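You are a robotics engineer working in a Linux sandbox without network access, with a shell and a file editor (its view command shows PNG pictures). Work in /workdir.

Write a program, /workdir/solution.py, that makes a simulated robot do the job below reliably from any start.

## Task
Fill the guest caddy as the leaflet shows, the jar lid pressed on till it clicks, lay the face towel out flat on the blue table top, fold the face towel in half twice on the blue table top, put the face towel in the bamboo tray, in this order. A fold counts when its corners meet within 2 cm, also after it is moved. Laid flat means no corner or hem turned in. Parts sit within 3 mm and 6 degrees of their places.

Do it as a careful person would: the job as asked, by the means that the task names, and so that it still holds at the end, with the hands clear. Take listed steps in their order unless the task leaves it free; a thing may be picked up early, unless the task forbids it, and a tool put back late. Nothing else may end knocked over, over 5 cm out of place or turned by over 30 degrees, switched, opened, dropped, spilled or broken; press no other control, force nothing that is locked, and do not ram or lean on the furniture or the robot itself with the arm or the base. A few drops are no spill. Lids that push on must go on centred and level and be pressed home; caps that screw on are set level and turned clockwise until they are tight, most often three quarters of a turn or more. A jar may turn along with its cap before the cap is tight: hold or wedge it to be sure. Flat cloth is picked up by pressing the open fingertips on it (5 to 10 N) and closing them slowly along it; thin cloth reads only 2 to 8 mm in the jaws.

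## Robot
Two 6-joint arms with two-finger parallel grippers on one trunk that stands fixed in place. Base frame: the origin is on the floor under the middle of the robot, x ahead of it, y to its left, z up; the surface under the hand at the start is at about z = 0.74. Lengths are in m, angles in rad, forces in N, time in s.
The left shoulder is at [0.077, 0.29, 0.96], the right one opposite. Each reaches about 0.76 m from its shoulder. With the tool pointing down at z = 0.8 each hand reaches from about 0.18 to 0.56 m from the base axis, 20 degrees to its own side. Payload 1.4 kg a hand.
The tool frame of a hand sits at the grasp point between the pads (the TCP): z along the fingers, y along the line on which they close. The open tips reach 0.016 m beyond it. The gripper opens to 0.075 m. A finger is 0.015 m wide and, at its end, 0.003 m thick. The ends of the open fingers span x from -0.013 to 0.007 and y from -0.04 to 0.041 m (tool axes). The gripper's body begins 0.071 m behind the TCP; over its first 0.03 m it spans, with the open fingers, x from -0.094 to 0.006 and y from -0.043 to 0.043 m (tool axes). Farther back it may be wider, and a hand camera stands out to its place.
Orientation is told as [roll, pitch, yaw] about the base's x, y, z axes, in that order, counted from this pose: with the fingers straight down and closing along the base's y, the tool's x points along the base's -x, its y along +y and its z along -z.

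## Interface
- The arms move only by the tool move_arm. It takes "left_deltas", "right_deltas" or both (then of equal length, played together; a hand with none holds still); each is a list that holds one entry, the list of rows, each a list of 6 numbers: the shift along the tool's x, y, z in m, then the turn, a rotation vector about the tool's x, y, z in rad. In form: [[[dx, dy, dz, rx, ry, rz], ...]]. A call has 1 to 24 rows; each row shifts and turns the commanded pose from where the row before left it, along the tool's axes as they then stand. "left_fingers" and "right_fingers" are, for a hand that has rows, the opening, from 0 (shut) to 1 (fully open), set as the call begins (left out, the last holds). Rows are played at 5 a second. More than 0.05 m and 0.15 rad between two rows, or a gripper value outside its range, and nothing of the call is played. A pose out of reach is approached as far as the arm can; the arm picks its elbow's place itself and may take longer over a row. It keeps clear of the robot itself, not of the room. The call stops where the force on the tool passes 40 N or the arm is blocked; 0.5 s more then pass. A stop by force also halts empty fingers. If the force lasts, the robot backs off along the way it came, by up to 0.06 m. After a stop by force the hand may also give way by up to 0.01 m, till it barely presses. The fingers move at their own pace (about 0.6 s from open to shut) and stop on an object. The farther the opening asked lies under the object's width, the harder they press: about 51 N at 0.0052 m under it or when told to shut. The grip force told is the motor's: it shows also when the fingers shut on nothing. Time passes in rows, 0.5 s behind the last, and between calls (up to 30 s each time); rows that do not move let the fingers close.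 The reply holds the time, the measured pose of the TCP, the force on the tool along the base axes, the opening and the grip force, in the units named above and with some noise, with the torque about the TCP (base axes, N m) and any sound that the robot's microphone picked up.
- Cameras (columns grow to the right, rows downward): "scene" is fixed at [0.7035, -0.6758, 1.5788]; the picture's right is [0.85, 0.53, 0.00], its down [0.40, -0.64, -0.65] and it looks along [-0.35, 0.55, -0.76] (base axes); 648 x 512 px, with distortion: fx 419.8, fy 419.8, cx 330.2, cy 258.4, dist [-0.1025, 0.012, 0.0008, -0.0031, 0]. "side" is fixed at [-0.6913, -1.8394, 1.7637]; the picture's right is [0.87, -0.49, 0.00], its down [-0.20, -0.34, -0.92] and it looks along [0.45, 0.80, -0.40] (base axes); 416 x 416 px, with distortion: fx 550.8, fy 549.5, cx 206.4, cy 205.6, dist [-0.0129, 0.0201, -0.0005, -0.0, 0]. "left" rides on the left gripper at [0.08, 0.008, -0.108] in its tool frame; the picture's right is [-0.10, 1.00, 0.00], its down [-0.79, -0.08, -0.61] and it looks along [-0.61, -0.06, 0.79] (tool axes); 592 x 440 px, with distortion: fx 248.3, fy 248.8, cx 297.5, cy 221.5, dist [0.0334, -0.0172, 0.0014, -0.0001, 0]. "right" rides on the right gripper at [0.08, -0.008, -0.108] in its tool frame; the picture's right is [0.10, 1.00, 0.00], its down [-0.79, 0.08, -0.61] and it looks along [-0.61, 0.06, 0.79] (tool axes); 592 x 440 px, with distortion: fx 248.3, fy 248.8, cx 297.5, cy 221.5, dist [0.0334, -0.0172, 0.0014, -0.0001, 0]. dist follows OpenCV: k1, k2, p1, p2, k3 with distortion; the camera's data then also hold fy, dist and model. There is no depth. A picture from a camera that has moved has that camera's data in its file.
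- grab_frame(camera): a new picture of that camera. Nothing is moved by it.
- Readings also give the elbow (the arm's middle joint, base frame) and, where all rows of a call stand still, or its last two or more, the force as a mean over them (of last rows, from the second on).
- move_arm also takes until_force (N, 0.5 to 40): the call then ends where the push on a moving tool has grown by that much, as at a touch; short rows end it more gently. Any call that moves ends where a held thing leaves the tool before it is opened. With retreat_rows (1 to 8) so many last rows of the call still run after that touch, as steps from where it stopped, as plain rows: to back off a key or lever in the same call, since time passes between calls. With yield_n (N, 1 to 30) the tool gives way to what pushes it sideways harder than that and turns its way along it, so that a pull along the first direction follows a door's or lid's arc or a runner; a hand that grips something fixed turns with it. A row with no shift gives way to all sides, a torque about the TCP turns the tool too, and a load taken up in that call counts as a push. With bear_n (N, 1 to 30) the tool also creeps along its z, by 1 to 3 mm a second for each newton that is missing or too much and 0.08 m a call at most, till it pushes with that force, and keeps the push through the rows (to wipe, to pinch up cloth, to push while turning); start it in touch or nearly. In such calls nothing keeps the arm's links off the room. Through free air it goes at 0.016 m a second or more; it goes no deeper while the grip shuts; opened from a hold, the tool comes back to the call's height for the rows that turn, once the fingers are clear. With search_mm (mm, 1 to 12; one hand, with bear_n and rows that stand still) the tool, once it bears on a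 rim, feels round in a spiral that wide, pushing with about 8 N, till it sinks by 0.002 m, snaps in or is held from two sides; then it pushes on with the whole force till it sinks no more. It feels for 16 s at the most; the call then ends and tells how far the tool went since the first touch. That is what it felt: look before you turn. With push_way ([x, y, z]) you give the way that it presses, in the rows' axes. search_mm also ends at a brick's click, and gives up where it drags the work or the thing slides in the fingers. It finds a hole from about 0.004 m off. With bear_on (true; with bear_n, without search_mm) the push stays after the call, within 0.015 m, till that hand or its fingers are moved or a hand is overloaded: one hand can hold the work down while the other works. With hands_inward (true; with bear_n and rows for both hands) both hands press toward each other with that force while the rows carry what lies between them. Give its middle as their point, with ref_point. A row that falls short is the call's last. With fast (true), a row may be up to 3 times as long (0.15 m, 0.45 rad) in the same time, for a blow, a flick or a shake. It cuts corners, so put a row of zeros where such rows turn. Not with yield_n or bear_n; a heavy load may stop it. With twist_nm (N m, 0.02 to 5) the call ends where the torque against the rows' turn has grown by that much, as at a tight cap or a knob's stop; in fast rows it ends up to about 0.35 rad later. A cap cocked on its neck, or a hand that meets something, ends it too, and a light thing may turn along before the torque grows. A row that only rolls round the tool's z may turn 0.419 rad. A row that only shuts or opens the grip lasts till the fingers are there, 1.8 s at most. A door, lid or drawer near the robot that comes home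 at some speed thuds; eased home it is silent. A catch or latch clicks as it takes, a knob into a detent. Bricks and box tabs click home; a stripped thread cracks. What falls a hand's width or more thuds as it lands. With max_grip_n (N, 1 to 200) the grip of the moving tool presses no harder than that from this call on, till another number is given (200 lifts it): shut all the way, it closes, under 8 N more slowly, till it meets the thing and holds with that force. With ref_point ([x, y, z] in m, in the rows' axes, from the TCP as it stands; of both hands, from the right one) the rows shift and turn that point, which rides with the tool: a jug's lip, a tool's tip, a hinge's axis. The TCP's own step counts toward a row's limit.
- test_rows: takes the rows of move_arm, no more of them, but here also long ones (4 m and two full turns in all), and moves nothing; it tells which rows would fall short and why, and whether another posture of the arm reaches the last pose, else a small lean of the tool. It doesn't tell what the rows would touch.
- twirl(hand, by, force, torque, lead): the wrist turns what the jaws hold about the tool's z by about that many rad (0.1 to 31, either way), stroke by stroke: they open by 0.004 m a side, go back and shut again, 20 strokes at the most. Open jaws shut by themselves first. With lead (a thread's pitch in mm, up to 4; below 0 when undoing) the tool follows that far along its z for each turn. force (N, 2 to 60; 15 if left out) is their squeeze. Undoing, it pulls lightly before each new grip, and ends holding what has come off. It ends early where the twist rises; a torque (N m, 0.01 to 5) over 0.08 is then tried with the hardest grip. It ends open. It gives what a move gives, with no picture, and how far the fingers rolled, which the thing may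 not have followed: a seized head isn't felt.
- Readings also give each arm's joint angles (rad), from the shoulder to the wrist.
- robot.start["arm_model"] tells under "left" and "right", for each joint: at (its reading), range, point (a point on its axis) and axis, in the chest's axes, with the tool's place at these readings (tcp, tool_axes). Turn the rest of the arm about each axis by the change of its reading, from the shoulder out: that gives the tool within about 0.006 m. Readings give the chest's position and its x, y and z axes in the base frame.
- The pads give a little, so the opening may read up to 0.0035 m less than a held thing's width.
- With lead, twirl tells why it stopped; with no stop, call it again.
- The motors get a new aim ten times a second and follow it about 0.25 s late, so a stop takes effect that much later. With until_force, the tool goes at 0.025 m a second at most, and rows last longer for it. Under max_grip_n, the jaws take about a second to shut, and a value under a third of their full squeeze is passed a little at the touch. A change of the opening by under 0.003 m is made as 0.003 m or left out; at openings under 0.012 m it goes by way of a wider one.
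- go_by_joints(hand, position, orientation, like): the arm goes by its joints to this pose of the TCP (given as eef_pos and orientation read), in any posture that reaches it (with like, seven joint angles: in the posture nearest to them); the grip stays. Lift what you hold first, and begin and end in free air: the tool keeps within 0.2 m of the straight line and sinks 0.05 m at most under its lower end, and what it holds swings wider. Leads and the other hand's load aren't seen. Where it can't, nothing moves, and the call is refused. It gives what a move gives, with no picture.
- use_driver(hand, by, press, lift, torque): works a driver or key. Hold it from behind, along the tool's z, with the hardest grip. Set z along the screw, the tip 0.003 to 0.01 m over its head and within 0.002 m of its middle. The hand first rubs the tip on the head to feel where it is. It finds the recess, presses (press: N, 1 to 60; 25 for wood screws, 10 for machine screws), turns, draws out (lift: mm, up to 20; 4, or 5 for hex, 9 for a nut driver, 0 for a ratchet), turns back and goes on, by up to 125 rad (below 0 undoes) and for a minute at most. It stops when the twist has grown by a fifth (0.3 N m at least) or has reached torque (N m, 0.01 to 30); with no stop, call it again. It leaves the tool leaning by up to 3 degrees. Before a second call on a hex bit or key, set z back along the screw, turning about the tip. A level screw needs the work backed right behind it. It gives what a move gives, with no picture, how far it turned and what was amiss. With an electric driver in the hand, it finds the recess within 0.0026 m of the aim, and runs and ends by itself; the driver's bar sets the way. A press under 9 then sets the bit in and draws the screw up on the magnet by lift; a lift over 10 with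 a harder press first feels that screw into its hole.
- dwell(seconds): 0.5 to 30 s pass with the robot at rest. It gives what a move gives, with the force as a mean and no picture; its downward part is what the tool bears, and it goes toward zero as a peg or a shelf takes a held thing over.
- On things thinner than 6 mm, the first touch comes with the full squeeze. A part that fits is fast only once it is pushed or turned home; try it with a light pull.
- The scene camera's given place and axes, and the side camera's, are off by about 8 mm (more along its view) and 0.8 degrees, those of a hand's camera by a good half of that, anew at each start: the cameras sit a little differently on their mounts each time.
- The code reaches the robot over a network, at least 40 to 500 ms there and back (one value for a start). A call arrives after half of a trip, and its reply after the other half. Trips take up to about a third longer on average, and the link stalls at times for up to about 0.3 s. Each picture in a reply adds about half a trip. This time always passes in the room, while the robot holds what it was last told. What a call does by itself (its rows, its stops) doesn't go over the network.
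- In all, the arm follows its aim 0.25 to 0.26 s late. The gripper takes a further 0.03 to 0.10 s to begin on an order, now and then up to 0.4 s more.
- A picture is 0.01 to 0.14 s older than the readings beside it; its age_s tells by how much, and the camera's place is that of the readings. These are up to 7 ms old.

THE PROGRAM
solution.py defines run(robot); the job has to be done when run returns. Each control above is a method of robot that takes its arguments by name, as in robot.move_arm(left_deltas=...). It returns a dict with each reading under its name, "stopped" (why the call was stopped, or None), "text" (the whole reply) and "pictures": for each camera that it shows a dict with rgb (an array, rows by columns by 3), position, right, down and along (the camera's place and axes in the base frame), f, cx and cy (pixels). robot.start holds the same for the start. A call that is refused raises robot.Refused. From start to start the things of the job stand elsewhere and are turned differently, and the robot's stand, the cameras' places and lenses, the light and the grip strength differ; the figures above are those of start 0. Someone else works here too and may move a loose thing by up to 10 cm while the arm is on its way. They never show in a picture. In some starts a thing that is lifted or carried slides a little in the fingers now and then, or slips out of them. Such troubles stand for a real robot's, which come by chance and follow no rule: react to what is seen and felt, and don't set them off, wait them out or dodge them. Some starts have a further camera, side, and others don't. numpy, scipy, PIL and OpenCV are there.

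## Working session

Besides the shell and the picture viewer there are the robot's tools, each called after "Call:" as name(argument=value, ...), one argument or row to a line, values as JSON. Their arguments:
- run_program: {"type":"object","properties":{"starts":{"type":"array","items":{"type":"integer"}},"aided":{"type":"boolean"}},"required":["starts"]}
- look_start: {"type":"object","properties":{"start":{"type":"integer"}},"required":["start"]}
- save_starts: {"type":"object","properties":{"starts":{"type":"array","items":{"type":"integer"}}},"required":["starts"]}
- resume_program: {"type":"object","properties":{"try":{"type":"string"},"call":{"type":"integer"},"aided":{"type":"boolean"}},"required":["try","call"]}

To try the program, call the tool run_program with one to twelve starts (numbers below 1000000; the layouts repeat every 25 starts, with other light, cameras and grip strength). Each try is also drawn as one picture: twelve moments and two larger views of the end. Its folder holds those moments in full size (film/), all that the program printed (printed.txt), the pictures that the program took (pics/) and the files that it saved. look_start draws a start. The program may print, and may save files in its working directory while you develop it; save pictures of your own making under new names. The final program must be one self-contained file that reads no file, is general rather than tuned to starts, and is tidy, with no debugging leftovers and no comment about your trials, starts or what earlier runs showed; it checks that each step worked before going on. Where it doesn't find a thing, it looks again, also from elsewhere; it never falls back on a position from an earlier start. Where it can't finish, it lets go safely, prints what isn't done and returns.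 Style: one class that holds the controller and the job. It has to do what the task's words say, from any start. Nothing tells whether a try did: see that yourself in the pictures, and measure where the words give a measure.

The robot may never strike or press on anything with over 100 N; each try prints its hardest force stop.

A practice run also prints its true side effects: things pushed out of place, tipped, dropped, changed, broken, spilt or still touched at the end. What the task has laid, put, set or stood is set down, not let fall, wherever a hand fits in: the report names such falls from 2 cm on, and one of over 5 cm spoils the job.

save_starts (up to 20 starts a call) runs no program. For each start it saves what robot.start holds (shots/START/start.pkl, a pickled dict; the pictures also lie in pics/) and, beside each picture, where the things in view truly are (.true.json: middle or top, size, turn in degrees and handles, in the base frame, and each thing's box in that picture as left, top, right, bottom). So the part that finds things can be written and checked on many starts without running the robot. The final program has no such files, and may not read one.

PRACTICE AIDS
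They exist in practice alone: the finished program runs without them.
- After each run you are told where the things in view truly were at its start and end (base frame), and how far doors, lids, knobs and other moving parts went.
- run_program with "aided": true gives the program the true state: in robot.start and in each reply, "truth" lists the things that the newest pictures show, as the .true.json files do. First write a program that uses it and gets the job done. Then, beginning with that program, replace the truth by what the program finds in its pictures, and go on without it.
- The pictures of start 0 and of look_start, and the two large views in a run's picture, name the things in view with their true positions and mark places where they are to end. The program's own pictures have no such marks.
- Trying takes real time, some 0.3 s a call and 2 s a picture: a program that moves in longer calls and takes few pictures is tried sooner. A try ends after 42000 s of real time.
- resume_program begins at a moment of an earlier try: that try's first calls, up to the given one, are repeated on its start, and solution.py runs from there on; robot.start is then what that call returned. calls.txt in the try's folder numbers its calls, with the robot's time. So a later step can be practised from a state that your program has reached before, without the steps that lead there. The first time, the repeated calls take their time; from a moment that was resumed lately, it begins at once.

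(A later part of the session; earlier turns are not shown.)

```bash
cd /workdir/dev; cat e3.py; python e3.py 056; cat t_ch.py | head -40; python t_ch.py 056
```

```text
# every 4-layer scoop: what was asked, the jaws, and which corners rose
import re,glob,ast,sys,numpy as np,pickle
N=np.linalg.norm
for d in sorted(sum((glob.glob('/workdir/runs/%s_start*'%r) for r in sys.argv[1:]),[])):
    s=d.split('/')[-1].replace('_start','_'); row=None; var=''; c=None; w=0; D=None
    for l in open(d+'/log.txt'):
        m=re.match(r'\[(\d+) \d+\] (\S+) (\[\[.*?\]\]) open (\S+) .*wide (\d+) \[(.*?)\] (.*)',l)
        if re.search('STEP (tray|even)',l): row=[s,l.split()[0][1:],l.split()[3],'w0 %3d'%w]; a=int(l[1:].split()[0]); c0=c
        if 'VARIANT' in l and row: row.append(re.sub(r"['{}]|opening|shares|roll|depth",'',l.split('VARIANT')[1].strip()))
        if m: c=np.array(ast.literal_eval(m[3]),float); w=int(m[5])
        if m and row:
            k=np.argsort(c0[:,2])
            if m[2].endswith('.s1'): row.append('s1 w%d z%s'%(w,(c[k,2]-743).astype(int).tolist()))
            if m[2].endswith('.c2'): row.append('c2 w%d j%s up%d'%(w,m[6].split(',')[1],(c[:,2]>850).sum()))
            if m[2].endswith('.c4'): row.append('c4 w%d'%w)
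            if m[2].endswith('.end'):
                D=D or pickle.load(open(d+'/log.pkl','rb')); js=[round(r['right_opening']*1e3,1) for n,kw,r in D['calls'][a:int(m[1])] if kw.get('max_grip_n')]
                print(*row,'END w%d'%w,'jaws',js[-1:]); row=None
056_178 379 tray w0  22 lift (0.052, 0.45, 0.026) s1 w19 z[12, 19, 32, 32] c2 w14 j 7.7 up4 c4 w20 END w27 jaws [8.0]
056_182 304 tray w0  17 lift (0.052, 0.45, 0.026) END w11 jaws [6.2]
056_182 322 tray w0  11 lift (0.052, 0.45, 0.026) s1 w12 z[11, 18, 24, 35] c2 w13 j 6.0 up4 END w51 jaws [7.6]
056_182 565 tray w0  16 lift (0.052, 0.45, 0.026) s1 w12 z[8, 12, 30, 34] c2 w11 j 7.5 up4 c4 w11 END w14 jaws [8.0]
056_182 766 tray w0  24 lift (0.052, 0.45, 0.026) END w28 jaws [4.3]
056_184 433 tray w0  19 lift (0.052, 0.45, 0.026) END w9 jaws [6.8]
056_184 450 tray w0   9 lift (0.054, 0.43, 0.034) s1 w11 z[2, 9, 26, 43] c2 w14 j 8.4 up4 c4 w14 END w15 jaws [8.4]
056_186 284 tray w0  19 lift (0.052, 0.45, 0.026) END w19 jaws [7.0]
056_186 300 tray w0  19 lift (0.054, 0.43, 0.034) s1 w15 z[0, 7, 29, 33] c2 w78 j 7.5 up3 c4 w199 END w218 jaws [8.1]
056_189 219 tray w0  27 lift (0.054, 0.43, 0.034) END w21 jaws [6.7]
056_189 235 tray w0  21 lift (0.052, 0.45, 0.026) s1 w12 z[6, 10, 37, 34] c2 w15 j 7.8 up4 c4 w14 END w16 jaws [8.4]
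056_189 585 tray w0  29 lift (0.054, 0.43, 0.034) s1 w19 z[3, 1, 10, 30] c2 w114 j 6.1 up3 END w54 jaws [7.8]
056_290 251 tray w0  21 lift (0.052, 0.45, 0.026) s1 w17 z[0, 3, 26, 33] c2 w108 j 8.4 up3 c4 w144 END w146 jaws [8.4]
056_290 394 tray w0  29 lift (0.052, 0.45, 0.026) END w17 jaws [5.9]
056_290 412 tray w0  17 lift (0.052, 0.45, 0.026) END w13 jaws [6.1]
056_290 432 tray w0  13 lift (0.052, 0.45, 0.026) s1 w11 z[10, 20, 30, 37] c2 w17 j 8.0 up4 c4 w7 END w16 jaws [8.6]
056_290 563 tray w0  28 lift (0.054, 0.43, 0.034) END w33 jaws [4.0]
056_290 580 tray w0  33 lift (0.054, 0.43, 0.034) END w46 jaws [4.0]
056_290 597 tray w0  46 lift (0.054, 0.43, 0.034) END w46 jaws []
056_290 610 tray w0  46 lift (0.054, 0.43, 0.034) END w46 jaws [5.1]
056_290 726 tray w0  22 lift (0.052, 0.45, 0.026) END w16 jaws [7.2]
056_301 90 tray w0  24 lift (0.052, 0.45, 0.026) END w23 jaws [6.8]
056_301 108 tray w0  23 lift (0.052, 0.45, 0.026) END w22 jaws [4.8]
056_301 124 tray w0  22 lift (0.052, 0.45, 0.026) END w20 jaws [6.8]
056_301 140 tray w0  20 lift (0.052, 0.45, 0.026) END w20 jaws [6.1]
056_306 267 tray w0  24 lift (0.052, 0.45, 0.026) END w21 jaws [5.5]
056_306 284 tray w0  21 lift (0.052, 0.45, 0.026) END w16 jaws [6.5]
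056_306 300 tray w0  16 lift (0.052, 0.45, 0.026) END w17 jaws [5.8]
056_306 318 tray w0  17 lift (0.054, 0.43, 0.034) END w18 jaws [6.0]
056_306 497 tray w0  15 lift (0.052, 0.45, 0.026) s1 w16 z[-1, 14, 28, 31] c2 w19 j 7.4 up4 c4 w52 END w64 jaws [7.7]
056_315 270 tray w0  28 lift (0.054, 0.43, 0.034) END w14 jaws [6.5]
056_315 286 tray w0  14 lift (0.054, 0.43, 0.034) s1 w12 z[12, 18, 22, 36] c2 w18 j 7.2 up4 END w38 jaws [7.6]
056_326 132 tray w0  25 lift (0.054, 0.43, 0.034) s1 w23 z[10, 13, 31, 24] c2 w22 j 7.8 up4 c4 w22 END w24 jaws [8.6]
056_326 502 tray w0  26 lift (0.052, 0.45, 0.026) END w27 jaws [6.5]
056_326 520 tray w0  27 lift (0.054, 0.43, 0.034) END w21 jaws [7.3]
056_326 538 tray w0  21 lift (0.052, 0.45, 0.026) END w18 jaws [6.5]
056_326 554 tray w0  18 lift (0.054, 0.43, 0.034) END w20 jaws [6.7]
056_331 281 tray w0  21 lift (0.052, 0.45, 0.026) s1 w21 z[4, 22, 35, 30] c2 w20 j 7.7 up4 c4 w20 END w19 jaws [8.4]
# chain f1 -> f2 -> even -> tray: corners against the lowest right one, in (ahead,left)
import re,glob,ast,sys,numpy as np
N=np.linalg.norm
for d in sorted(sum((glob.glob('/workdir/runs/%s_start*'%r) for r in sys.argv[1:]),[])):
    s=d.split('start')[-1]; o=None; c=None; on=False
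    for l in open(d+'/log.txt'):
        m=re.match(r'\[(\d+) \d+\] (\S+) (\[\[.*?\]\]) open (\S+) .*wide (\d+) \[(.*?)\] (.*)',l)
        if 'STEP f1' in l:
            k=np.argsort(np.arctan2(*(c-c.mean(0))[:,1::-1].T)); o=np.roll(k,-np.argmin(c[k,:2]@[1,-1]))
        if 'STEP f2' in l:
            BL,BR,TR,TL=c[o]; u=(BL+TL-BR-TR)[:2]; u/=N(u); a=np.array([u[1],-u[0]]); on=True
            f=lambda v:'%4d,%4d'%(v[:2]@a,v[:2]@u)
            print(s,l.split()[0],'half: TR-BR',f(TR-BR),'TL-BL',f(TL-BL),'z',c[o,2]-743)
        if 'STEP tug' in l or 'LAY' in l: on=False
        if m: c=np.array(ast.literal_eval(m[3]),float)
        if not on: continue
        if 'VARIANT' in l: print('     ',l.split('VARIANT')[1].strip().replace("'",''))
        if 'BITE' in l or 'TROUBLE in' in l: print('     ',l.strip()[:100])
        if 'see_towel' in l: print('         ',re.sub(r'\[\[.*?\]\]|seen.*area \S+|hems.*','',l.strip())[:140])
        if m and m[2] not in('look','down.end','END') and not re.match(r'(even|tray)\.c3',m[2]):
            BL,BR,TR,TL=c[o]; t=ast.literal_eval(m[7])
            print('   %-9s w%3s j %s | TR %s TL %s BL %s z %s'%(m[2],m[5],m[6].split(',')[1],f(TR-BR),f(TL-BR),f(BL-BR),' '.join('%3d'%(p[2]-743) for p in (BR,TR,TL,BL))),'| tip',f(np.array(t[-1])-BR) if t else '')
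178 [360 half: TR-BR    8,   3 TL-BL    6,   1 z [ 0.  2. 18.  4.]
   f2.s1     w277 j  4.8 | TR    7,   4 TL    0, 277 BL  -14, 276 z   2  18  26   1 | tip  -36, 258
      [368 727] BITE [33, -48] pitch 0.45 corner [452, 134]
   f2.c2     w143 j  4.2 | TR    7,   4 TL    3, 131 BL  -12, 142 z   2  18 125 112 | tip 
   f2.c3     w 22 j  4.2 | TR    8,   4 TL   15,   6 BL   -1,  20 z   1  18  35  34 | tip  -25,  18
   f2.end    w 22 j  24.3 | TR   10,   1 TL   20,  -3 BL   14,  16 z   0   7  14  25 | tip 
          [379 743] see_towel neat [2, 3]   sides [141, 150, 157, 148] missing [7, 7, 5, 9] misfit 7 rag [16, 8, 15] 
      lift (0.052, 0.45, 0.026)
   tray.s1   w 19 j  8.0 | TR   10,  -2 TL   18,  -4 BL   15,   1 z  12  19  32  32 | tip  -24,   8
      [387 756] BITE [21, 58] pitch 0.0 corner [546, -152]
   tray.c2   w 14 j  7.7 | TR    8,   0 TL   14,   0 BL   10,   4 z 192 201 215 214 | tip 
   tray.c4   w 20 j  7.0 | TR   -8,  -8 TL  -12, -15 BL   -7, -15 z  20  27  46  48 | tip   11,  22
   tray.end  w 27 j  30.1 | TR   -4, -10 TL  -14, -19 BL    0, -26 z   5   9  12  25 | tip 
   view.end  w 27 j  74.9 | TR   -4, -10 TL  -14, -19 BL    0, -26 z   5   9  12  25 | tip 
          [402 783] see_towel neat [2, 3]   sides [131, 167, 148, 149] missing [5, 5, 7, 12] misfit 8 rag [13, 11, 21] 
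          [406 785] see_towel neat [2, 3]   sides [131, 168, 149, 148] missing [4, 5, 9, 12] misfit 9 rag [10, 15, 21] 
182 [285 half: TR-BR    9,   0 TL-BL    7,   2 z [ 0.  2.  7. 13.]
   f2.s1     w258 j  4.4 | TR    8,   0 TL   -9, 254 BL  -16, 256 z   1   7  24   2 | tip  -47, 249
      [293 508] BITE [38, -55] pitch 0.0 corner [457, -59]
   f2.c2     w130 j  4.2 | TR    8,   0 TL   -9, 117 BL  -15, 127 z   1   7 120 110 | tip 
   f2.c3     w 22 j  4.2 | TR    8,   0 TL    0,   0 BL   -7,  14 z   2   8  26  27 | tip  -44,  17
   f2.end    w 17 j  24.2 | TR    9,   0 TL    7,  -4 BL    0,  11 z   0   5  11  18 | tip 
          [304 522] see_towel neat [2, 3]   sides [145, 149, 150, 149] missing [4, 3, 1, 6] misfit 4 rag [5, 3, 10] 
      lift (0.052, 0.45, 0.026)
   tray.end  w 11 j  42.1 | TR    6,  -1 TL   10,  -4 BL    6,   5 z   0   6  12  18 | tip 
          [322 547] see_towel neat [2, 3]   sides [146, 148, 146, 150] missing [4, 3, 1, 8] misfit 5 rag [6, 3, 13] 
      lift (0.052, 0.45, 0.026)
   tray.s1   w 12 j  7.6 | TR    5,   0 TL   12,   0 BL    7,   7 z  11  18  24  35 | tip  -37,  17
      [332 561] BITE [21, 59] pitch 0.0 corner [454, -348]
   tray.c2   w 13 j  6.0 | TR    5,   1 TL   10,   2 BL    5,  11 z 190 199 209 217 | tip 
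   tray.end  w 51 j  30.2 | TR    3,  51 TL    5,  39 BL    0,  40 z   2   9  19  34 | tip 
          [355 593] see_towel neat [3]   sides [160, 131, 149, 152] missing [9, 7, 2, 6] misfit 6 rag [10, 24, 11] 
182 [545 half: TR-BR    6,   0 TL-BL    6,   1 z [0. 0. 5. 5.]
   f2.s1     w267 j  4.0 | TR    5,   1 TL   -5, 264 BL  -16, 266 z   0   4  20  10 | tip  -48, 253
      [554 1029] BITE [34, -56] pitch 0.0 corner [459, -64]
   f2.c2     w138 j  3.9 | TR    5,   1 TL   -4, 127 BL  -19, 136 z   0   4 119 115 | tip 
   f2.c3     w 23 j  3.9 | TR    5,   1 TL    2,   9 BL  -10,  17 z   0   5  31  35 | tip  -45,  23
   f2.end    w 16 j  23.9 | TR    6,   0 TL    3,  -2 BL    0,  13 z   0   5  13  20 | tip 
          [565 1043] see_towel neat [2, 3]   sides [150, 146, 149, 154] missing [9, 4, 3, 5] misfit 6 rag [9, 9, 9] 
      lift (0.052, 0.45, 0.026)
   tray.s1   w 12 j  8.0 | TR    8,   0 TL   10,   5 BL    6,  10 z   8  12  30  34 | tip  -34,  20
      [575 1057] BITE [18, 57] pitch 0.0 corner [457, -361]
   tray.c2   w 11 j  7.5 | TR    9,   1 TL    6,   5 BL    3,  10 z 194 200 212 215 | tip 
   tray.c4   w 11 j  7.4 | TR   -7,  -7 TL   -5,  -7 BL   -1,  -7 z  21  29  42  47 | tip    3,  35
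   tray.end  w 14 j  30.4 | TR   -8,  -8 TL  -12,  -6 BL    0, -10 z   5   8  17  23 | tip 
   view.end  w 14 j  75.0 | TR   -8,  -8 TL  -12,  -6 BL    0, -10 z   5   8  17  23 | tip 
          [590 1079] see_towel neat [2, 3]   sides [160, 156, 160, 149] missing [3, 9, 5, 8] misfit 7 rag [17, 10, 13] 
          [594 1084] see_towel neat [2, 3]   sides [155, 159, 151, 158] missing [3, 8, 4, 9] misfit 6 rag [16, 9, 14] 
182 [746 half: TR-BR    3,   5 TL-BL    3,   3 z [ 0.  0. 13.  6.]
   f2.s1     w265 j  4.0 | TR    5,   8 TL   -9, 262 BL  -13, 265 z   0  12  23  16 | tip  -53, 252
      [755 1424] BITE [36, -58] pitch 0.0 corner [456, -59]
   f2.c2     w135 j  3.9 | TR    5,   8 TL   -5, 121 BL  -12, 134 z   0  12 119 117 | tip 
   f2.c3     w 13 j  4.0 | TR    4,   7 TL   -3,   5 BL   -7,  11 z   0   9  31  34 | tip  -50,  18
   f2.end    w 24 j  24.0 | TR    5,   7 TL   -1,  -8 BL    3,  16 z   0   7  14  23 | tip 
          [766 1439] see_towel neat [2, 3]   sides [148, 142, 159, 162] missing [7, 8, 5, 8] misfit 5 rag [14, 17, 12] 
      lift (0.052, 0.45, 0.026)
   tray.end  w 28 j  41.3 | TR    4,   7 TL  -12,  -6 BL   -5,  21 z   0   9  15  23 | tip 
          cloth = self.see_towel(points, lie.level)
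          File "solution.py", line 2638, in see_towel
184 [416 half: TR-BR    7,   1 TL-BL    3,   4 z [0. 0. 4. 5.]
   f2.s1     w280 j  3.8 | TR    8,   3 TL  -10, 280 BL  -16, 276 z   0   4  19  10 | tip  -42, 265
      [422 934] BITE [26, -53] pitch 0.3 corner [463, 88]
   f2.c2     w146 j  3.8 | TR    7,   2 TL   -3, 135 BL  -14, 145 z   0   4 122 113 | tip 
   f2.c3     w 24 j  3.8 | TR    8,   2 TL    4,  11 BL   -5,  22 z   0   5  36  33 | tip  -34,  24
   f2.end    w 19 j  23.9 | TR    7,   2 TL    8,   0 BL    5,  18 z   0   5  10  21 | tip 
          [433 953] see_towel neat [2, 3]   sides [151, 151, 155, 150] missing [5, 3, 3, 7] misfit 5 rag [6, 8, 11] 
      lift (0.052, 0.45, 0.026)
   tray.end  w  9 j  41.8 | TR    6,   1 TL    6,  -2 BL    7,   4 z   0   5  11  21 | tip 
          [450 982] see_towel neat [2, 3]   sides [152, 149, 140, 150] missing [5, 4, 0, 7] misfit 4 rag [8, 5, 11] 
      lift (0.054, 0.43, 0.034)
   tray.s1   w 11 j  8.4 | TR    6,   1 TL   10,   2 BL    7,   2 z   2   9  26  43 | tip  -35,  19
      [460 1000] BITE [26, 57] pitch 0.0 corner [505, -198]
   tray.c2   w 14 j  8.4 | TR    7,   1 TL   12,   6 BL    7,   8 z 184 187 200 216 | tip 
   tray.c4   w 14 j  8.4 | TR   -5,  -6 TL   -4, -13 BL   -5, -11 z  21  27  40  57 | tip   15,  32
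   tray.end  w 15 j  30.0 | TR   -8,   0 TL  -15,   0 BL  -12,  -6 z   5  10  16  25 | tip 
   view.end  w 15 j  74.9 | TR   -8,   0 TL  -15,   0 BL  -12,  -6 z   5  10  16  25 | tip 
          [475 1034] see_towel neat [2, 3]   sides [130, 159, 156, 145] missing [1, 2, 8, 10] misfit 7 rag [9, 12, 17] 
          [479 1040] see_towel neat [2, 3]   sides [136, 162, 159, 150] missing [1, 2, 6, 11] misfit 8 rag [11, 11, 18] 
186 [267 half: TR-BR   -5, -15 TL-BL    8, -12 z [0. 0. 4. 4.]
   f2.s1     w268 j  4.2 | TR   -4, -13 TL   -3, 251 BL  -14, 253 z   0   4  20  12 | tip  -40, 249
      [273 510] BITE [37, -48] pitch 0.15 corner [466, 36]
   f2.c2     w142 j  4.0 | TR   -4, -13 TL   -8, 121 BL  -20, 127 z   0   4 116 109 | tip 
   f2.c3     w 21 j  4.0 | TR   -4, -13 TL   -6,  -8 BL  -21,   0 z   0   7  29  31 | tip  -45,   3
   f2.end    w 19 j  24.1 | TR   -4, -13 TL   -3, -18 BL  -11,  -8 z   0   5  15  19 | tip 
          [284 528] see_towel neat [2, 3]   sides [143, 146, 158, 146] missing [3, 4, 3, 5] misfit 4 rag [12, 5, 9] 
      lift (0.052, 0.45, 0.026)
   tray.end  w 19 j  42.0 | TR   -5, -11 TL    0, -19 BL   -5, -12 z   0   5  13  18 | tip 
          [300 554] see_towel neat [2, 3]   sides [144, 144, 154, 148] missing [3, 5, 2, 7] misfit 5 rag [12, 6, 11] 
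      lift (0.054, 0.43, 0.034)
   tray.s1   w 15 j  8.1 | TR   -7, -12 TL   -2,  -7 BL   -4,  -3 z   0   7  29  33 | tip  -47,   4
      [310 571] BITE [30, 56] pitch 0.0 corner [468, -255]
   tray.c2   w 78 j  7.5 | TR   -5,  66 TL    1,  73 BL   -1,  78 z   0 186 202 204 | tip 
   tray.c4   w199 j  7.5 | TR -188, -61 TL -187, -68 BL -181, -74 z  32  22  41  44 | tip -170, -26
   tray.end  w218 j  29.6 | TR -201, -63 TL -206, -70 BL -200, -71 z  32   5  11  17 | tip 
   view.end  w218 j  75.0 | TR -201, -63 TL -206, -70 BL -200, -71 z  32   5  11  17 | tip 
          [328 604] see_towel neat []   sides [150, 175, 123, 198] missing [11, 6, 18, 20] misfit 15 rag [9, 42, 42] 
189 [199 half: TR-BR    7,   5 TL-BL    6,   4 z [0. 0. 0. 6.]
   f2.s1     w269 j  4.9 | TR    7,   5 TL   -3, 258 BL  -17, 268 z   0   1  16   5 | tip  -45, 253
      [208 317] BITE [43, -54] pitch 0.0 corner [461, -65]
   f2.c2     w146 j  4.6 | TR    7,   5 TL   -1, 130 BL  -16, 144 z   0   1 122 112 | tip 
   f2.c3     w 33 j  4.6 | TR    7,   5 TL    1,  11 BL  -15,  27 z   0   0  40  40 | tip  -42,  20
   f2.end    w 27 j  23.5 | TR    7,   5 TL   -1, -11 BL   -2,  15 z   0   1  23  21 | tip 
          [219 330] see_towel neat [2, 3]   sides [147, 142, 156, 156] missing [10, 1, 1, 7] misfit 7 rag [6, 6, 12] 
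< truncated lines 182-249 >
...        [459 867] see_towel neat [2, 3]   sides [151, 161, 153, 149] missing [5, 3, 10, 6] misfit 7 rag [6, 15, 12] 
          [466 880] see_towel neat [2, 3]   sides [155, 158, 158, 148] missing [3, 5, 4, 6] misfit 7 rag [13, 19, 11] 
290 [542 half: TR-BR   12,   3 TL-BL    1,   3 z [0. 0. 1. 5.]
   f2.s1     w278 j  4.2 | TR   11,   7 TL    1, 269 BL  -11, 278 z   1   1  29   0 | tip  -25, 253
      [549 1060] BITE [25, -41] pitch 0.6 corner [461, 129]
   f2.c2     w142 j  4.0 | TR   11,   7 TL    7, 118 BL    0, 141 z   1   1 127 102 | tip 
   f2.c3     w 30 j  3.8 | TR   11,   7 TL    4,   6 BL   -2,  29 z   0   2  37  31 | tip  -26,  19
   f2.end    w 28 j  23.8 | TR   11,   7 TL    7,  -6 BL    2,  21 z   0   2  10  18 | tip 
          [563 1084] see_towel neat [2, 3]   sides [137, 140, 159, 156] missing [10, 1, 4, 8] misfit 8 rag [8, 10, 14] 
      lift (0.054, 0.43, 0.034)
   tray.end  w 33 j  42.9 | TR   11,   6 TL    8,  -5 BL    3,  27 z   0   2   6  20 | tip 
          [580 1107] see_towel neat [2, 3]   sides [144, 135, 169, 165] missing [11, 1, 5, 12] misfit 8 rag [6, 16, 17] 
      lift (0.054, 0.43, 0.034)
   tray.end  w 46 j  42.9 | TR   11,   6 TL   -2,   0 BL    0,  45 z   0   2  10  20 | tip 
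          [597 1129] see_towel neat [2, 3]   sides [151, 135, 171, 166] missing [11, 1, 3, 16] misfit 9 rag [7, 9, 24] 
      lift (0.054, 0.43, 0.034)
      [603 1136] TROUBLE in move the right hand cannot reach [ 0.507 -0.15   0.806]
   tray.end  w 46 j  74.9 | TR   11,   6 TL   -2,   0 BL    0,  45 z   0   2  10  20 | tip 
          [610 1142] see_towel neat [2, 3]   sides [151, 135, 169, 162] missing [11, 1, 3, 14] misfit 9 rag [5, 9, 22] 
      lift (0.054, 0.43, 0.034)
   tray.end  w 46 j  43.1 | TR   18,   5 TL   11,  -4 BL    5,  40 z   1   1  12  20 | tip 
          [630 1167] see_towel neat [2, 3]   sides [151, 133, 172, 162] missing [11, 1, 1, 11] misfit 8 rag [5, 6, 16] 
290 [708 half: TR-BR    7,  -4 TL-BL    7,  -4 z [0. 0. 5. 9.]
   f2.s1     w272 j  5.1 | TR    7,  -3 TL    3, 268 BL   -2, 260 z   0   6   6   0 | tip  -28, 255
      [715 1334] BITE [28, -44] pitch 0.6 corner [467, 129]
   f2.c2     w153 j  3.6 | TR    7,  -3 TL    4, 127 BL  -10, 147 z   0   6 119 110 | tip 
   f2.c3     w 27 j  3.8 | TR    6,  -3 TL    6,   3 BL   -9,  17 z   0   6  32  39 | tip  -29,  13
   f2.end    w 22 j  23.8 | TR    7,  -3 TL    5,  -8 BL   -4,  11 z   0   5  16  24 | tip 
          [726 1350] see_towel neat [2, 3]   sides [148, 133, 157, 158] missing [8, 3, 0, 5] misfit 6 rag [11, 5, 9] 
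      lift (0.052, 0.45, 0.026)
   tray.end  w 16 j  41.2 | TR    2,  -4 TL    2, -11 BL   -4,   2 z   0   5  12  18 | tip 
          cloth = self.see_towel(points, lie.level)
          File "solution.py", line 2638, in see_towel
301 [71 half: TR-BR    3,  -1 TL-BL   10,   0 z [0. 0. 6. 5.]
   f2.s1     w274 j  4.8 | TR    3,   0 TL   -3, 256 BL  -13, 272 z   1   7  18  10 | tip  -41, 254
      [79 152] BITE [39, -50] pitch 0.15 corner [468, -29]
   f2.c2     w150 j  3.7 | TR    3,   0 TL   -6, 125 BL  -19, 147 z   1   6 114 113 | tip 
   f2.c3     w 30 j  3.7 | TR    2,   0 TL   -2,   7 BL  -20,  19 z   0   6  27  41 | tip  -43,  17
   f2.end    w 24 j  23.8 | TR    3,  -1 TL   -9, -18 BL   -7,   5 z   0   6  22  22 | tip 
          [90 167] see_towel neat [2, 3]   sides [143, 146, 158, 153] missing [6, 2, 2, 5] misfit 4 rag [5, 11, 9] 
      lift (0.052, 0.45, 0.026)
   tray.end  w 23 j  41.8 | TR    2,  -2 TL   -7, -19 BL   -6,   3 z   0   6  18  23 | tip 
          [108 191] see_towel neat [2, 3]   sides [143, 144, 160, 147] missing [7, 2, 3, 5] misfit 5 rag [7, 9, 9] 
      lift (0.052, 0.45, 0.026)
   tray.end  w 22 j  41.8 | TR    1,  -1 TL  -11, -18 BL  -10,   1 z   0   6  17  22 | tip 
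          [124 214] see_towel neat [2, 3]   sides [144, 146, 160, 146] missing [6, 3, 5, 5] misfit 5 rag [11, 13, 9] 
      lift (0.052, 0.45, 0.026)
   tray.end  w 20 j  42.2 | TR    2,  -1 TL   -9, -17 BL  -10,   0 z   0   6  17  23 | tip 
          [140 236] see_towel neat [2, 3]   sides [144, 146, 160, 147] missing [7, 5, 5, 7] misfit 5 rag [13, 11, 10] 
      lift (0.052, 0.45, 0.026)
   tray.end  w 20 j  42.2 | TR    1,  -2 TL   -9, -17 BL  -12,   1 z   0   6  18  23 | tip 
          [156 263] see_towel neat [2, 3]   sides [144, 146, 162, 146] missing [6, 6, 5, 7] misfit 5 rag [14, 9, 10] 
306 [248 half: TR-BR    6,   2 TL-BL    9,  -2 z [0. 0. 9. 4.]
   f2.s1     w283 j  12.5 | TR    6,   3 TL    0, 282 BL   -7, 279 z   0   9  23   6 | tip  -34, 259
      [256 555] BITE [32, -45] pitch 0.45 corner [454, 129]
   f2.c2     w143 j  6.0 | TR    6,   2 TL   11, 141 BL   -2, 143 z   0   9 112  95 | tip 
   f2.c3     w 34 j  5.5 | TR    6,   3 TL   16,  24 BL    2,  33 z   0   9  34  22 | tip  -27,  21
   f2.end    w 24 j  23.5 | TR    5,   2 TL   14, -19 BL    9,  -2 z   0   5  11  24 | tip 
          [267 571] see_towel neat [2]   sides [142, 157, 164, 156] missing [5, 11, 4, 2] misfit 11 rag [29, 9, 7] 
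      lift (0.052, 0.45, 0.026)
   tray.end  w 21 j  41.5 | TR    7,   1 TL    9, -18 BL    6, -12 z   0   5   9  22 | tip 
          [284 594] see_towel neat [2]   sides [149, 147, 151, 165] missing [7, 12, 0, 7] misfit 11 rag [32, 8, 12] 
      lift (0.052, 0.45, 0.026)
   tray.end  w 16 j  41.3 | TR    7,   0 TL    8, -13 BL    5, -15 z   0   5   2  26 | tip 
          [300 613] see_towel neat [2]   sides [151, 150, 150, 165] missing [7, 11, 1, 7] misfit 9 rag [31, 6, 13] 
      lift (0.052, 0.45, 0.026)
   tray.end  w 17 j  41.8 | TR    4,  -1 TL    6, -15 BL    3, -16 z   0   6   4  24 | tip 
          [318 634] see_towel neat [2]   sides [153, 148, 150, 165] missing [7, 11, 1, 6] misfit 10 rag [32, 5, 12] 
      lift (0.054, 0.43, 0.034)
   tray.end  w 18 j  43.0 | TR    3,  -3 TL    7, -15 BL    1, -18 z   0   5   6  24 | tip 
          [336 656] see_towel neat [2]   sides [154, 149, 151, 165] missing [7, 10, 1, 7] misfit 8 rag [27, 5, 13] 
306 [478 half: TR-BR    0,  -6 TL-BL   10,  -8 z [0. 0. 5. 3.]
   f2.s1     w279 j  4.8 | TR   -1,  -6 TL    1, 272 BL  -21, 267 z   0   5  16   9 | tip  -37, 255
      [486 964] BITE [34, -46] pitch 0.45 corner [457, 116]
   f2.c2     w139 j  4.1 | TR   -1,  -6 TL    2, 130 BL  -19, 130 z   0   5 123 109 | tip 
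   f2.c3     w 26 j  4.1 | TR    0,  -6 TL   10,   2 BL  -14,  13 z   0   5  37  29 | tip  -35,  13
   f2.end    w 15 j  24.0 | TR   -1,  -5 TL   12,  -5 BL    2,   5 z   0   5  17  20 | tip 
          [497 978] see_towel neat [2, 3]   sides [145, 163, 154, 151] missing [4, 5, 3, 7] misfit 5 rag [10, 6, 11] 
      lift (0.052, 0.45, 0.026)
   tray.s1   w 16 j  7.7 | TR    2,   3 TL   16,  -1 BL    8,   3 z  -1  14  28  31 | tip  -28,  12
      [505 990] BITE [22, 56] pitch 0.0 corner [545, -170]
   tray.c2   w 19 j  7.4 | TR    5,  11 TL   17,   7 BL    8,  13 z 185 193 209 211 | tip 
   tray.c4   w 52 j  6.2 | TR  -24,  46 TL  -34,  35 BL  -30,  35 z   5  27  39  43 | tip  -11,  72
   tray.end  w 64 j  30.2 | TR  -39,  50 TL  -46,  36 BL  -42,  37 z   5   5  12  18 | tip 
   view.end  w 64 j  74.4 | TR  -39,  50 TL  -46,  36 BL  -42,  37 z   5   5  12  18 | tip 
          [523 1019] see_towel neat [3]   sides [151, 179, 149, 154] missing [8, 11, 5, 9] misfit 8 rag [11, 14, 19] 
          [531 1033] see_towel neat [3]   sides [152, 179, 148, 157] missing [8, 11, 5, 11] misfit 9 rag [12, 13, 24] 
306 [685 half: TR-BR    0,  -2 TL-BL    6,  -2 z [0. 0. 6. 4.]
   f2.s1     w277 j  4.6 | TR    0,  -2 TL   -8, 274 BL  -16, 270 z   0   6  25  12 | tip  -39, 254
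      [693 1382] BITE [34, -45] pitch 0.45 corner [454, 121]
   f2.c2     w142 j  4.3 | TR    0,  -1 TL   -4, 120 BL  -20, 138 z   0   6 125 117 | tip 
   f2.c3     w 20 j  4.1 | TR    0,  -1 TL    0,  -2 BL  -13,  12 z   0   6  34  36 | tip  -37,  16
   f2.end    w 27 j  24.0 | TR    0,   0 TL   -1, -18 BL    4,   8 z   0   6   9  17 | tip 
          [707 1404] see_towel neat [3]   sides [132, 156, 177, 163] missing [4, 3, 14, 13] misfit 17 rag [4, 28, 17] 
315 [124 half: TR-BR    8,   3 TL-BL    8,   0 z [0. 0. 4. 5.]
   f2.s1     w266 j  3.8 | TR    5,   4 TL   -9, 248 BL  -11, 265 z   0   1  38  12 | tip  -30, 248
      [132 269] BITE [27, -41] pitch 0.6 corner [460, 130]
   f2.c2     w139 j  3.8 | TR    6,   5 TL    0, 124 BL   -8, 138 z   0   1 124 108 | tip 
   f2.c3     w 28 j  4.2 | TR    6,   4 TL    2,   2 BL   -9,  26 z   0   2  38  37 | tip  -26,  16
   f2.end    w 25 j  23.9 | TR    6,   4 TL   11, -10 BL   -1,  11 z   0   2   7  19 | tip 
          [146 290] see_towel neat [3]   sides [132, 147, 167, 155] missing [10, 1, 12, 6] misfit 10 rag [4, 20, 12] 
315 [252 half: TR-BR    3,  -5 TL-BL    4, -10 z [ 2.  0.  6. 17.]
   f2.s1     w272 j  4.6 | TR    3,  -2 TL   -3, 259 BL   -8, 269 z   0   6  38  13 | tip  -34, 257
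      [259 530] BITE [21, -43] pitch 0.45 corner [454, 132]
   f2.c2     w139 j  3.8 | TR    3,  -2 TL   -2, 111 BL   -8, 136 z   0   6 129 107 | tip 
   f2.c3     w 31 j  3.8 | TR    3,  -2 TL    0,  -7 BL   -6,  22 z   0   6  32  34 | tip  -32,  15
   f2.end    w 28 j  23.6 | TR    3,  -2 TL    7,  -9 BL   -2,  16 z   0   5   8  19 | tip 
          [270 546] see_towel neat [2, 3]   sides [142, 156, 163, 156] missing [4, 1, 3, 1] misfit 3 rag [4, 7, 4] 
      lift (0.054, 0.43, 0.034)
   tray.end  w 14 j  43.3 | TR    3,  -3 TL   10,  -7 BL    2,   4 z   0   5   9  18 | tip 
          [286 569] see_towel neat [2, 3]   sides [145, 154, 147, 159] missing [6, 2, 1, 6] misfit 4 rag [6, 6, 11] 
      lift (0.054, 0.43, 0.034)
   tray.s1   w 12 j  7.6 | TR    6,   1 TL   12,   0 BL    7,   9 z  12  18  22  36 | tip  -36,  18
      [298 582] BITE [23, 50] pitch 0.15 corner [531, -136]
   tray.c2   w 18 j  7.2 | TR    8,   4 TL   13,   3 BL    7,  16 z 176 187 195 204 | tip 
   tray.end  w 38 j  30.4 | TR   22,  30 TL   22,  19 BL   21,  25 z   0   4   3  22 | tip 
          [314 611] see_towel neat [3]   sides [157, 137, 130, 155] missing [9, 7, 5, 8] misfit 6 rag [13, 29, 15] 
315 [461 half: TR-BR    5,  -3 TL-BL    4,  -1 z [0. 0. 6. 5.]
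   f2.s1     w279 j  3.8 | TR    5,  -2 TL  -12, 269 BL  -14, 276 z   0   5   6   0 | tip  -36, 253
      [468 963] BITE [23, -45] pitch 0.6 corner [452, 135]
   f2.c2     w154 j  3.0 | TR    5,  -2 TL  -14, 140 BL    6, 151 z   0   5 107  62 | tip 
   f2.c3     w 71 j  2.7 | TR    5,  -2 TL  -11,  24 BL   10,  67 z   0   6  31  21 | tip  -35,  12
   f2.end    w 88 j  23.9 | TR    6,  -2 TL   -2, -14 BL   12,  71 z   0   6  21  18 | tip 
          [482 989] see_towel neat []   sides [147, 148, 194, 152] missing [7, 1, 6, 12] misfit 7 rag [5, 9, 15] 
326 [112 half: TR-BR   11,   4 TL-BL    3,   4 z [0. 1. 0. 5.]
   f2.s1     w273 j  4.6 | TR   11,   5 TL   -1, 272 BL  -11, 273 z   2   0  26   3 | tip  -43, 257
      [118 234] BITE [37, -54] pitch 0.15 corner [457, -21]
   f2.c2     w144 j  4.3 | TR   11,   5 TL    2, 125 BL  -10, 144 z   2   0 125 114 | tip 
   f2.c3     w 16 j  4.1 | TR   11,   5 TL    6,   1 BL   -2,  13 z   3   2  34  30 | tip  -40,  19
   f2.end    w 25 j  24.0 | TR   11,   5 TL    7, -11 BL   12,  13 z   0   0  10  18 | tip 
          [132 260] see_towel neat [2]   sides [141, 143, 158, 149] missing [4, 9, 5, 9] misfit 12 rag [19, 11, 17] 
      lift (0.054, 0.43, 0.034)
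   tray.s1   w 23 j  8.6 | TR   13,  -2 TL    7,   0 BL   22,   6 z  13  10  31  24 | tip  -25,  14
      [143 279] BITE [31, 52] pitch 0.0 corner [464, -327]
   tray.c2   w 22 j  7.8 | TR   11,  -3 TL    6,   5 BL   20,   8 z 181 181 200 193 | tip 
   tray.c4   w 22 j  7.6 | TR   -2, -11 TL    0,  -4 BL    4, -21 z  26  25  48  40 | tip    9,  24
   tray.end  w 24 j  29.4 | TR    0, -13 TL  -12, -10 BL    7, -23 z   6   5  13  19 | tip 
   view.end  w 24 j  74.8 | TR    0, -13 TL  -12, -10 BL    7, -23 z   6   5  13  19 | tip 
          [161 311] see_towel neat []   sides [129, 173, 94, 135] missing [1, 12, 1, 3] misfit 17 rag [31, 34, 9] 
326 [483 half: TR-BR    5,  -3 TL-BL    2,  -1 z [0. 0. 5. 8.]
   f2.s1     w278 j  4.6 | TR    4,  -1 TL  -13, 263 BL  -12, 276 z   0   5  33   8 | tip  -42, 253
      [491 1017] BITE [37, -49] pitch 0.15 corner [458, -10]
   f2.c2     w149 j  4.3 | TR    4,  -2 TL  -12, 124 BL  -11, 146 z   0   5 133 116 | tip 
   f2.c3     w 24 j  4.3 | TR    5,  -2 TL   -9,  -1 BL  -10,  15 z   0   5  41  40 | tip  -39,  18
   f2.end    w 26 j  24.3 | TR    4,  -2 TL    0, -20 BL   -3,   6 z   0   6   9  28 | tip 
          [502 1038] see_towel neat [2, 3]   sides [141, 145, 164, 152] missing [7, 1, 4, 7] misfit 5 rag [3, 9, 12] 
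      lift (0.052, 0.45, 0.026)
   tray.end  w 27 j  41.6 | TR    5,  -3 TL    5, -17 BL    0,   9 z   0   6   9  26 | tip 
          [520 1066] see_towel neat [2, 3]   sides [143, 145, 161, 152] missing [6, 1, 4, 7] misfit 5 rag [5, 8, 12] 
      lift (0.054, 0.43, 0.034)
   tray.end  w 21 j  42.9 | TR    3,  -1 TL    4, -14 BL    0,   6 z   0   5   4  24 | tip 
          [538 1093] see_towel neat [2, 3]   sides [144, 144, 164, 153] missing [6, 3, 7, 8] misfit 5 rag [7, 12, 13] 
      lift (0.052, 0.45, 0.026)
   tray.end  w 18 j  41.3 | TR    2,   0 TL    4, -13 BL   -3,   3 z   0   5   7  24 | tip 
          [554 1118] see_towel neat [2, 3]   sides [145, 146, 163, 152] missing [5, 4, 7, 9] misfit 6 rag [8, 11, 14] 
      lift (0.054, 0.43, 0.034)
   tray.end  w 20 j  42.7 | TR    0,  -1 TL    1, -20 BL   -3,  -6 z   0   6   1  21 | tip 
          [572 1145] see_towel neat [2, 3]   sides [144, 146, 166, 152] missing [5, 2, 8, 8] misfit 6 rag [6, 12, 14] 
331 [262 half: TR-BR   10, -11 TL-BL   19,  -9 z [0. 0. 7. 8.]
   f2.s1     w276 j  5.0 | TR   11,  -9 TL   10, 265 BL  -16, 255 z   0   7  18   7 | tip  -29, 253
      [270 704] BITE [33, -49] pitch 0.45 corner [456, 137]
   f2.c2     w139 j  4.2 | TR   11,  -9 TL   10, 110 BL  -19, 125 z   0   7 117 105 | tip 
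   f2.c3     w 37 j  4.1 | TR   11, -10 TL   13,  -2 BL  -15,  15 z   0   7  25  22 | tip  -29,  14
   f2.end    w 21 j  24.1 | TR   11, -10 TL    8, -14 BL   -4,   3 z   0   6  11  23 | tip 
          [281 725] see_towel neat [2, 3]   sides [149, 143, 152, 149] missing [6, 1, 1, 12] misfit 9 rag [5, 5, 20] 
      lift (0.052, 0.45, 0.026)
   tray.s1   w 21 j  8.4 | TR   14,  -4 TL   12,   0 BL    1,  12 z   4  22  35  30 | tip  -36,  20
      [291 745] BITE [24, 56] pitch 0.0 corner [539, -159]
   tray.c2   w 20 j  7.7 | TR   10,   0 TL    6,   3 BL   -2,  14 z 191 206 216 207 | tip 
   tray.c4   w 20 j  5.8 | TR   -1,  -6 TL    1,  -9 BL   17,   0 z   5  27  43  42 | tip   32,  34
   tray.end  w 19 j  29.8 | TR   -9,  -1 TL  -12,   0 BL    5,   2 z   5  11  17  25 | tip 
   view.end  w 19 j  75.0 | TR   -9,  -1 TL  -12,   0 BL    5,   2 z   5  11  17  25 | tip 
          [306 776] see_towel neat [2, 3]   sides [149, 158, 153, 154] missing [5, 1, 12, 10] misfit 8 rag [5, 19, 15] 
          [313 789] see_towel neat [2, 3]   sides [149, 156, 152, 151] missing [4, 2, 11, 9] misfit 8 rag [5, 18, 18] 
```

```bash
cd /workdir/dev; ./lg.sh 056 'VARIANT lift|tray\.s|BITE|TROUBLE tray|tray\.c|tray\.end|STEP tray' 210 301 182 290
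```

```text
== 182
[293 508] BITE [38,-55] pitch 0.0 corner [457,-59]
[304 522] STEP tray 
[306 526] VARIANT lift (0.052,0.45,0.026)
[315 541] TROUBLE tray missed a layer of the towel
[316 541] tray.end [[449,-347,749],[443,-345,743],[450,-340,761],[453,-350,755]] open 0.27 near [5,6,7,5] wide 11 [75.0,42.1] []
[322 547] STEP tray 
[324 550] VARIANT lift (0.052,0.45,0.026)
[332 561] tray.s1 [[437,-345,761],[432,-344,754],[440,-337,778],[444,-345,767]] open 0.25 near [5,5,9,7] wide 12 [42.0,7.6] [[395,-326,754]]
[332 561] BITE [21,59] pitch 0.0 corner [454,-348]
[334 565] tray.c2 [[441,-251,942],[435,-252,933],[441,-241,960],[446,-250,952]] open 0.12 near [5,6,10,5] wide 13 [42.0,6.0] []
[336 568] tray.c3 [[439,-340,754],[441,-390,745],[440,-338,786],[445,-342,774]] open 0.27 near [2,48,2,6] wide 52 [42.0,6.3] [[396,-327,761]]
[338 572] TROUBLE tray lost a layer of the towel
[339 572] tray.end [[450,-329,752],[446,-380,745],[447,-340,777],[452,-341,762]] open 0.27 near [11,39,5,5] wide 51 [42.0,30.2] []
[554 1029] BITE [34,-56] pitch 0.0 corner [459,-64]
[565 1043] STEP tray 
[567 1047] VARIANT lift (0.052,0.45,0.026)
[575 1057] tray.s1 [[446,-356,773],[444,-361,755],[435,-361,751],[442,-351,777]] open 0.25 near [5,5,9,6] wide 12 [75.0,8.0] [[401,-340,754]]
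[575 1057] BITE [18,57] pitch 0.0 corner [457,-361]
[577 1061] tray.c2 [[449,-259,955],[452,-263,943],[442,-264,937],[446,-254,958]] open 0.13 near [5,5,9,6] wide 11 [75.0,7.5] []
[579 1066] tray.c3 [[477,-580,951],[476,-581,941],[474,-572,935],[483,-579,955]] open 0.13 near [1,1,9,6] wide 11 [75.0,7.5] []
[581 1070] tray.c4 [[327,-583,785],[325,-583,772],[333,-576,764],[331,-583,790]] open 0.25 near [2,2,7,4] wide 11 [75.0,7.4] [[337,-541,769]]
[584 1074] tray.end [[312,-583,760],[316,-585,751],[325,-577,748],[325,-588,766]] open 0.27 near [4,4,11,9] wide 14 [75.0,30.4] []
[755 1424] BITE [36,-58] pitch 0.0 corner [456,-59]
[766 1439] STEP tray 
[768 1443] VARIANT lift (0.052,0.45,0.026)
[777 1458] TROUBLE tray missed a layer of the towel
[778 1458] tray.end [[440,-377,758],[447,-350,766],[452,-371,743],[456,-364,752]] open 0.27 near [13,17,8,8] wide 28 [75.0,41.3] []
== 290
[240 484] BITE [22,-47] pitch 0.6 corner [463,123]
[251 500] STEP tray 
[253 504] VARIANT lift (0.052,0.45,0.026)
[261 515] tray.s1 [[523,-162,769],[523,-163,746],[514,-167,743],[508,-154,776]] open 0.26 near [1,1,10,14] wide 17 [74.9,8.4] [[473,-151,750]]
[261 515] BITE [20,53] pitch 0.0 corner [529,-162]
[263 519] tray.c2 [[501,-71,948],[482,-97,924],[536,-159,754],[485,-64,951]] open 0.15 near [17,32,82,17] wide 108 [74.9,8.4] []
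[265 524] tray.c3 [[422,-388,948],[403,-373,930],[438,-451,771],[431,-375,953]] open 0.15 near [16,24,65,16] wide 85 [74.9,8.4] []
[267 528] tray.c4 [[275,-385,784],[271,-382,756],[400,-445,777],[281,-372,790]] open 0.32 near [5,5,139,14] wide 144 [74.9,8.4] [[287,-339,767]]
[270 532] tray.end [[267,-385,754],[271,-386,748],[400,-445,777],[272,-376,761]] open 0.33 near [4,4,142,10] wide 146 [74.9,30.2] []
[383 762] BITE [27,-45] pitch 0.6 corner [459,127]
[394 778] STEP tray 
[396 782] VARIANT lift (0.052,0.45,0.026)
[405 797] TROUBLE tray missed a layer of the towel
[406 797] tray.end [[523,-146,761],[530,-162,757],[528,-156,749],[522,-155,743]] open 0.28 near [9,6,6,6] wide 17 [75.0,41.8] []
[412 803] STEP tray 
[414 805] VARIANT lift (0.052,0.45,0.026)
[425 822] TROUBLE tray missed a layer of the towel
[426 822] tray.end [[524,-148,761],[530,-159,756],[528,-156,749],[523,-155,743]] open 0.27 near [7,4,4,5] wide 13 [42.0,42.0] []
[432 828] STEP tray 
[434 831] VARIANT lift (0.052,0.45,0.026)
[444 844] tray.s1 [[518,-148,780],[524,-151,773],[523,-155,763],[516,-158,753]] open 0.25 near [7,4,4,8] wide 11 [42.0,8.6] [[472,-148,751]]
[444 844] BITE [21,57] pitch 0.0 corner [532,-155]
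[446 848] tray.c2 [[488,-57,961],[495,-57,957],[497,-71,943],[492,-74,934]] open 0.13 near [7,7,6,6] wide 17 [42.0,8.0] []
[448 852] tray.c3 [[428,-381,959],[425,-383,953],[415,-384,940],[415,-377,931]] open 0.13 near [4,4,7,7] wide 14 [42.0,7.8] []
[450 857] tray.c4 [[279,-380,793],[276,-382,788],[273,-383,773],[276,-377,761]] open 0.24 near [4,3,3,4] wide 7 [42.0,8.0] [[288,-335,769]]
[453 861] tray.end [[278,-387,765],[262,-385,761],[265,-385,754],[272,-380,748]] open 0.27 near [9,3,3,9] wide 16 [42.0,29.8] []
[549 1060] BITE [25,-41] pitch 0.6 corner [461,129]
[563 1084] STEP tray 
[565 1085] VARIANT lift (0.054,0.43,0.034)
[573 1102] TROUBLE tray missed a layer of the towel
[574 1102] tray.end [[511,-137,743],[507,-110,763],[521,-140,749],[521,-128,745]] open 0.28 near [10,23,10,12] wide 33 [74.7,42.9] []
[580 1107] STEP tray 
[582 1110] VARIANT lift (0.054,0.43,0.034)
[590 1124] TROUBLE tray missed a layer of the towel
[591 1124] tray.end [[518,-162,743],[506,-118,763],[516,-163,753],[528,-153,745]] open 0.28 near [2,41,2,13] wide 46 [41.6,42.9] []
[597 1129] STEP tray 
[599 1132] VARIANT lift (0.054,0.43,0.034)
[603 1136] TROUBLE tray the right hand cannot reach [ 0.507 -0.15   0.806]
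[604 1136] tray.end [[518,-162,743],[506,-118,763],[516,-163,753],[528,-153,745]] open 0.28 near [2,41,2,13] wide 46 [41.6,74.9] []
[610 1142] STEP tray 
[612 1145] VARIANT lift (0.054,0.43,0.034)
[623 1162] TROUBLE tray missed a layer of the towel
[624 1162] tray.end [[510,-160,744],[505,-119,763],[522,-162,755],[526,-150,744]] open 0.28 near [12,37,12,13] wide 46 [41.6,43.1] []
[715 1334] BITE [28,-44] pitch 0.6 corner [467,129]
[726 1350] STEP tray 
[728 1354] VARIANT lift (0.052,0.45,0.026)
[739 1372] TROUBLE tray missed a layer of the towel
[740 1372] tray.end [[516,-152,761],[521,-153,743],[525,-157,748],[526,-164,755]] open 0.27 near [5,5,6,7] wide 16 [75.0,41.2] []
== 301
[79 152] BITE [39,-50] pitch 0.15 corner [468,-29]
[90 167] STEP tray 
[92 170] VARIANT lift (0.052,0.45,0.026)
[101 185] TROUBLE tray missed a layer of the towel
[102 185] tray.end [[431,-342,761],[441,-326,749],[439,-323,743],[433,-319,766]] open 0.27 near [19,4,4,7] wide 23 [74.5,41.8] []
[108 191] STEP tray 
[110 195] VARIANT lift (0.052,0.45,0.026)
[117 207] TROUBLE tray missed a layer of the towel
[118 207] tray.end [[426,-346,760],[439,-330,749],[438,-328,743],[428,-326,765]] open 0.27 near [20,2,2,10] wide 22 [41.8,41.8] []
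[124 214] STEP tray 
[126 217] VARIANT lift (0.052,0.45,0.026)
[133 230] TROUBLE tray missed a layer of the towel
[134 230] tray.end [[423,-351,760],[435,-336,749],[433,-334,743],[423,-333,766]] open 0.27 near [18,3,3,10] wide 20 [41.8,42.2] []
[140 236] STEP tray 
[142 240] VARIANT lift (0.052,0.45,0.026)
[149 256] TROUBLE tray missed a layer of the towel
[150 256] tray.end [[420,-354,761],[431,-340,749],[430,-337,743],[418,-335,766]] open 0.27 near [18,3,3,12] wide 20 [41.8,42.2] []
```

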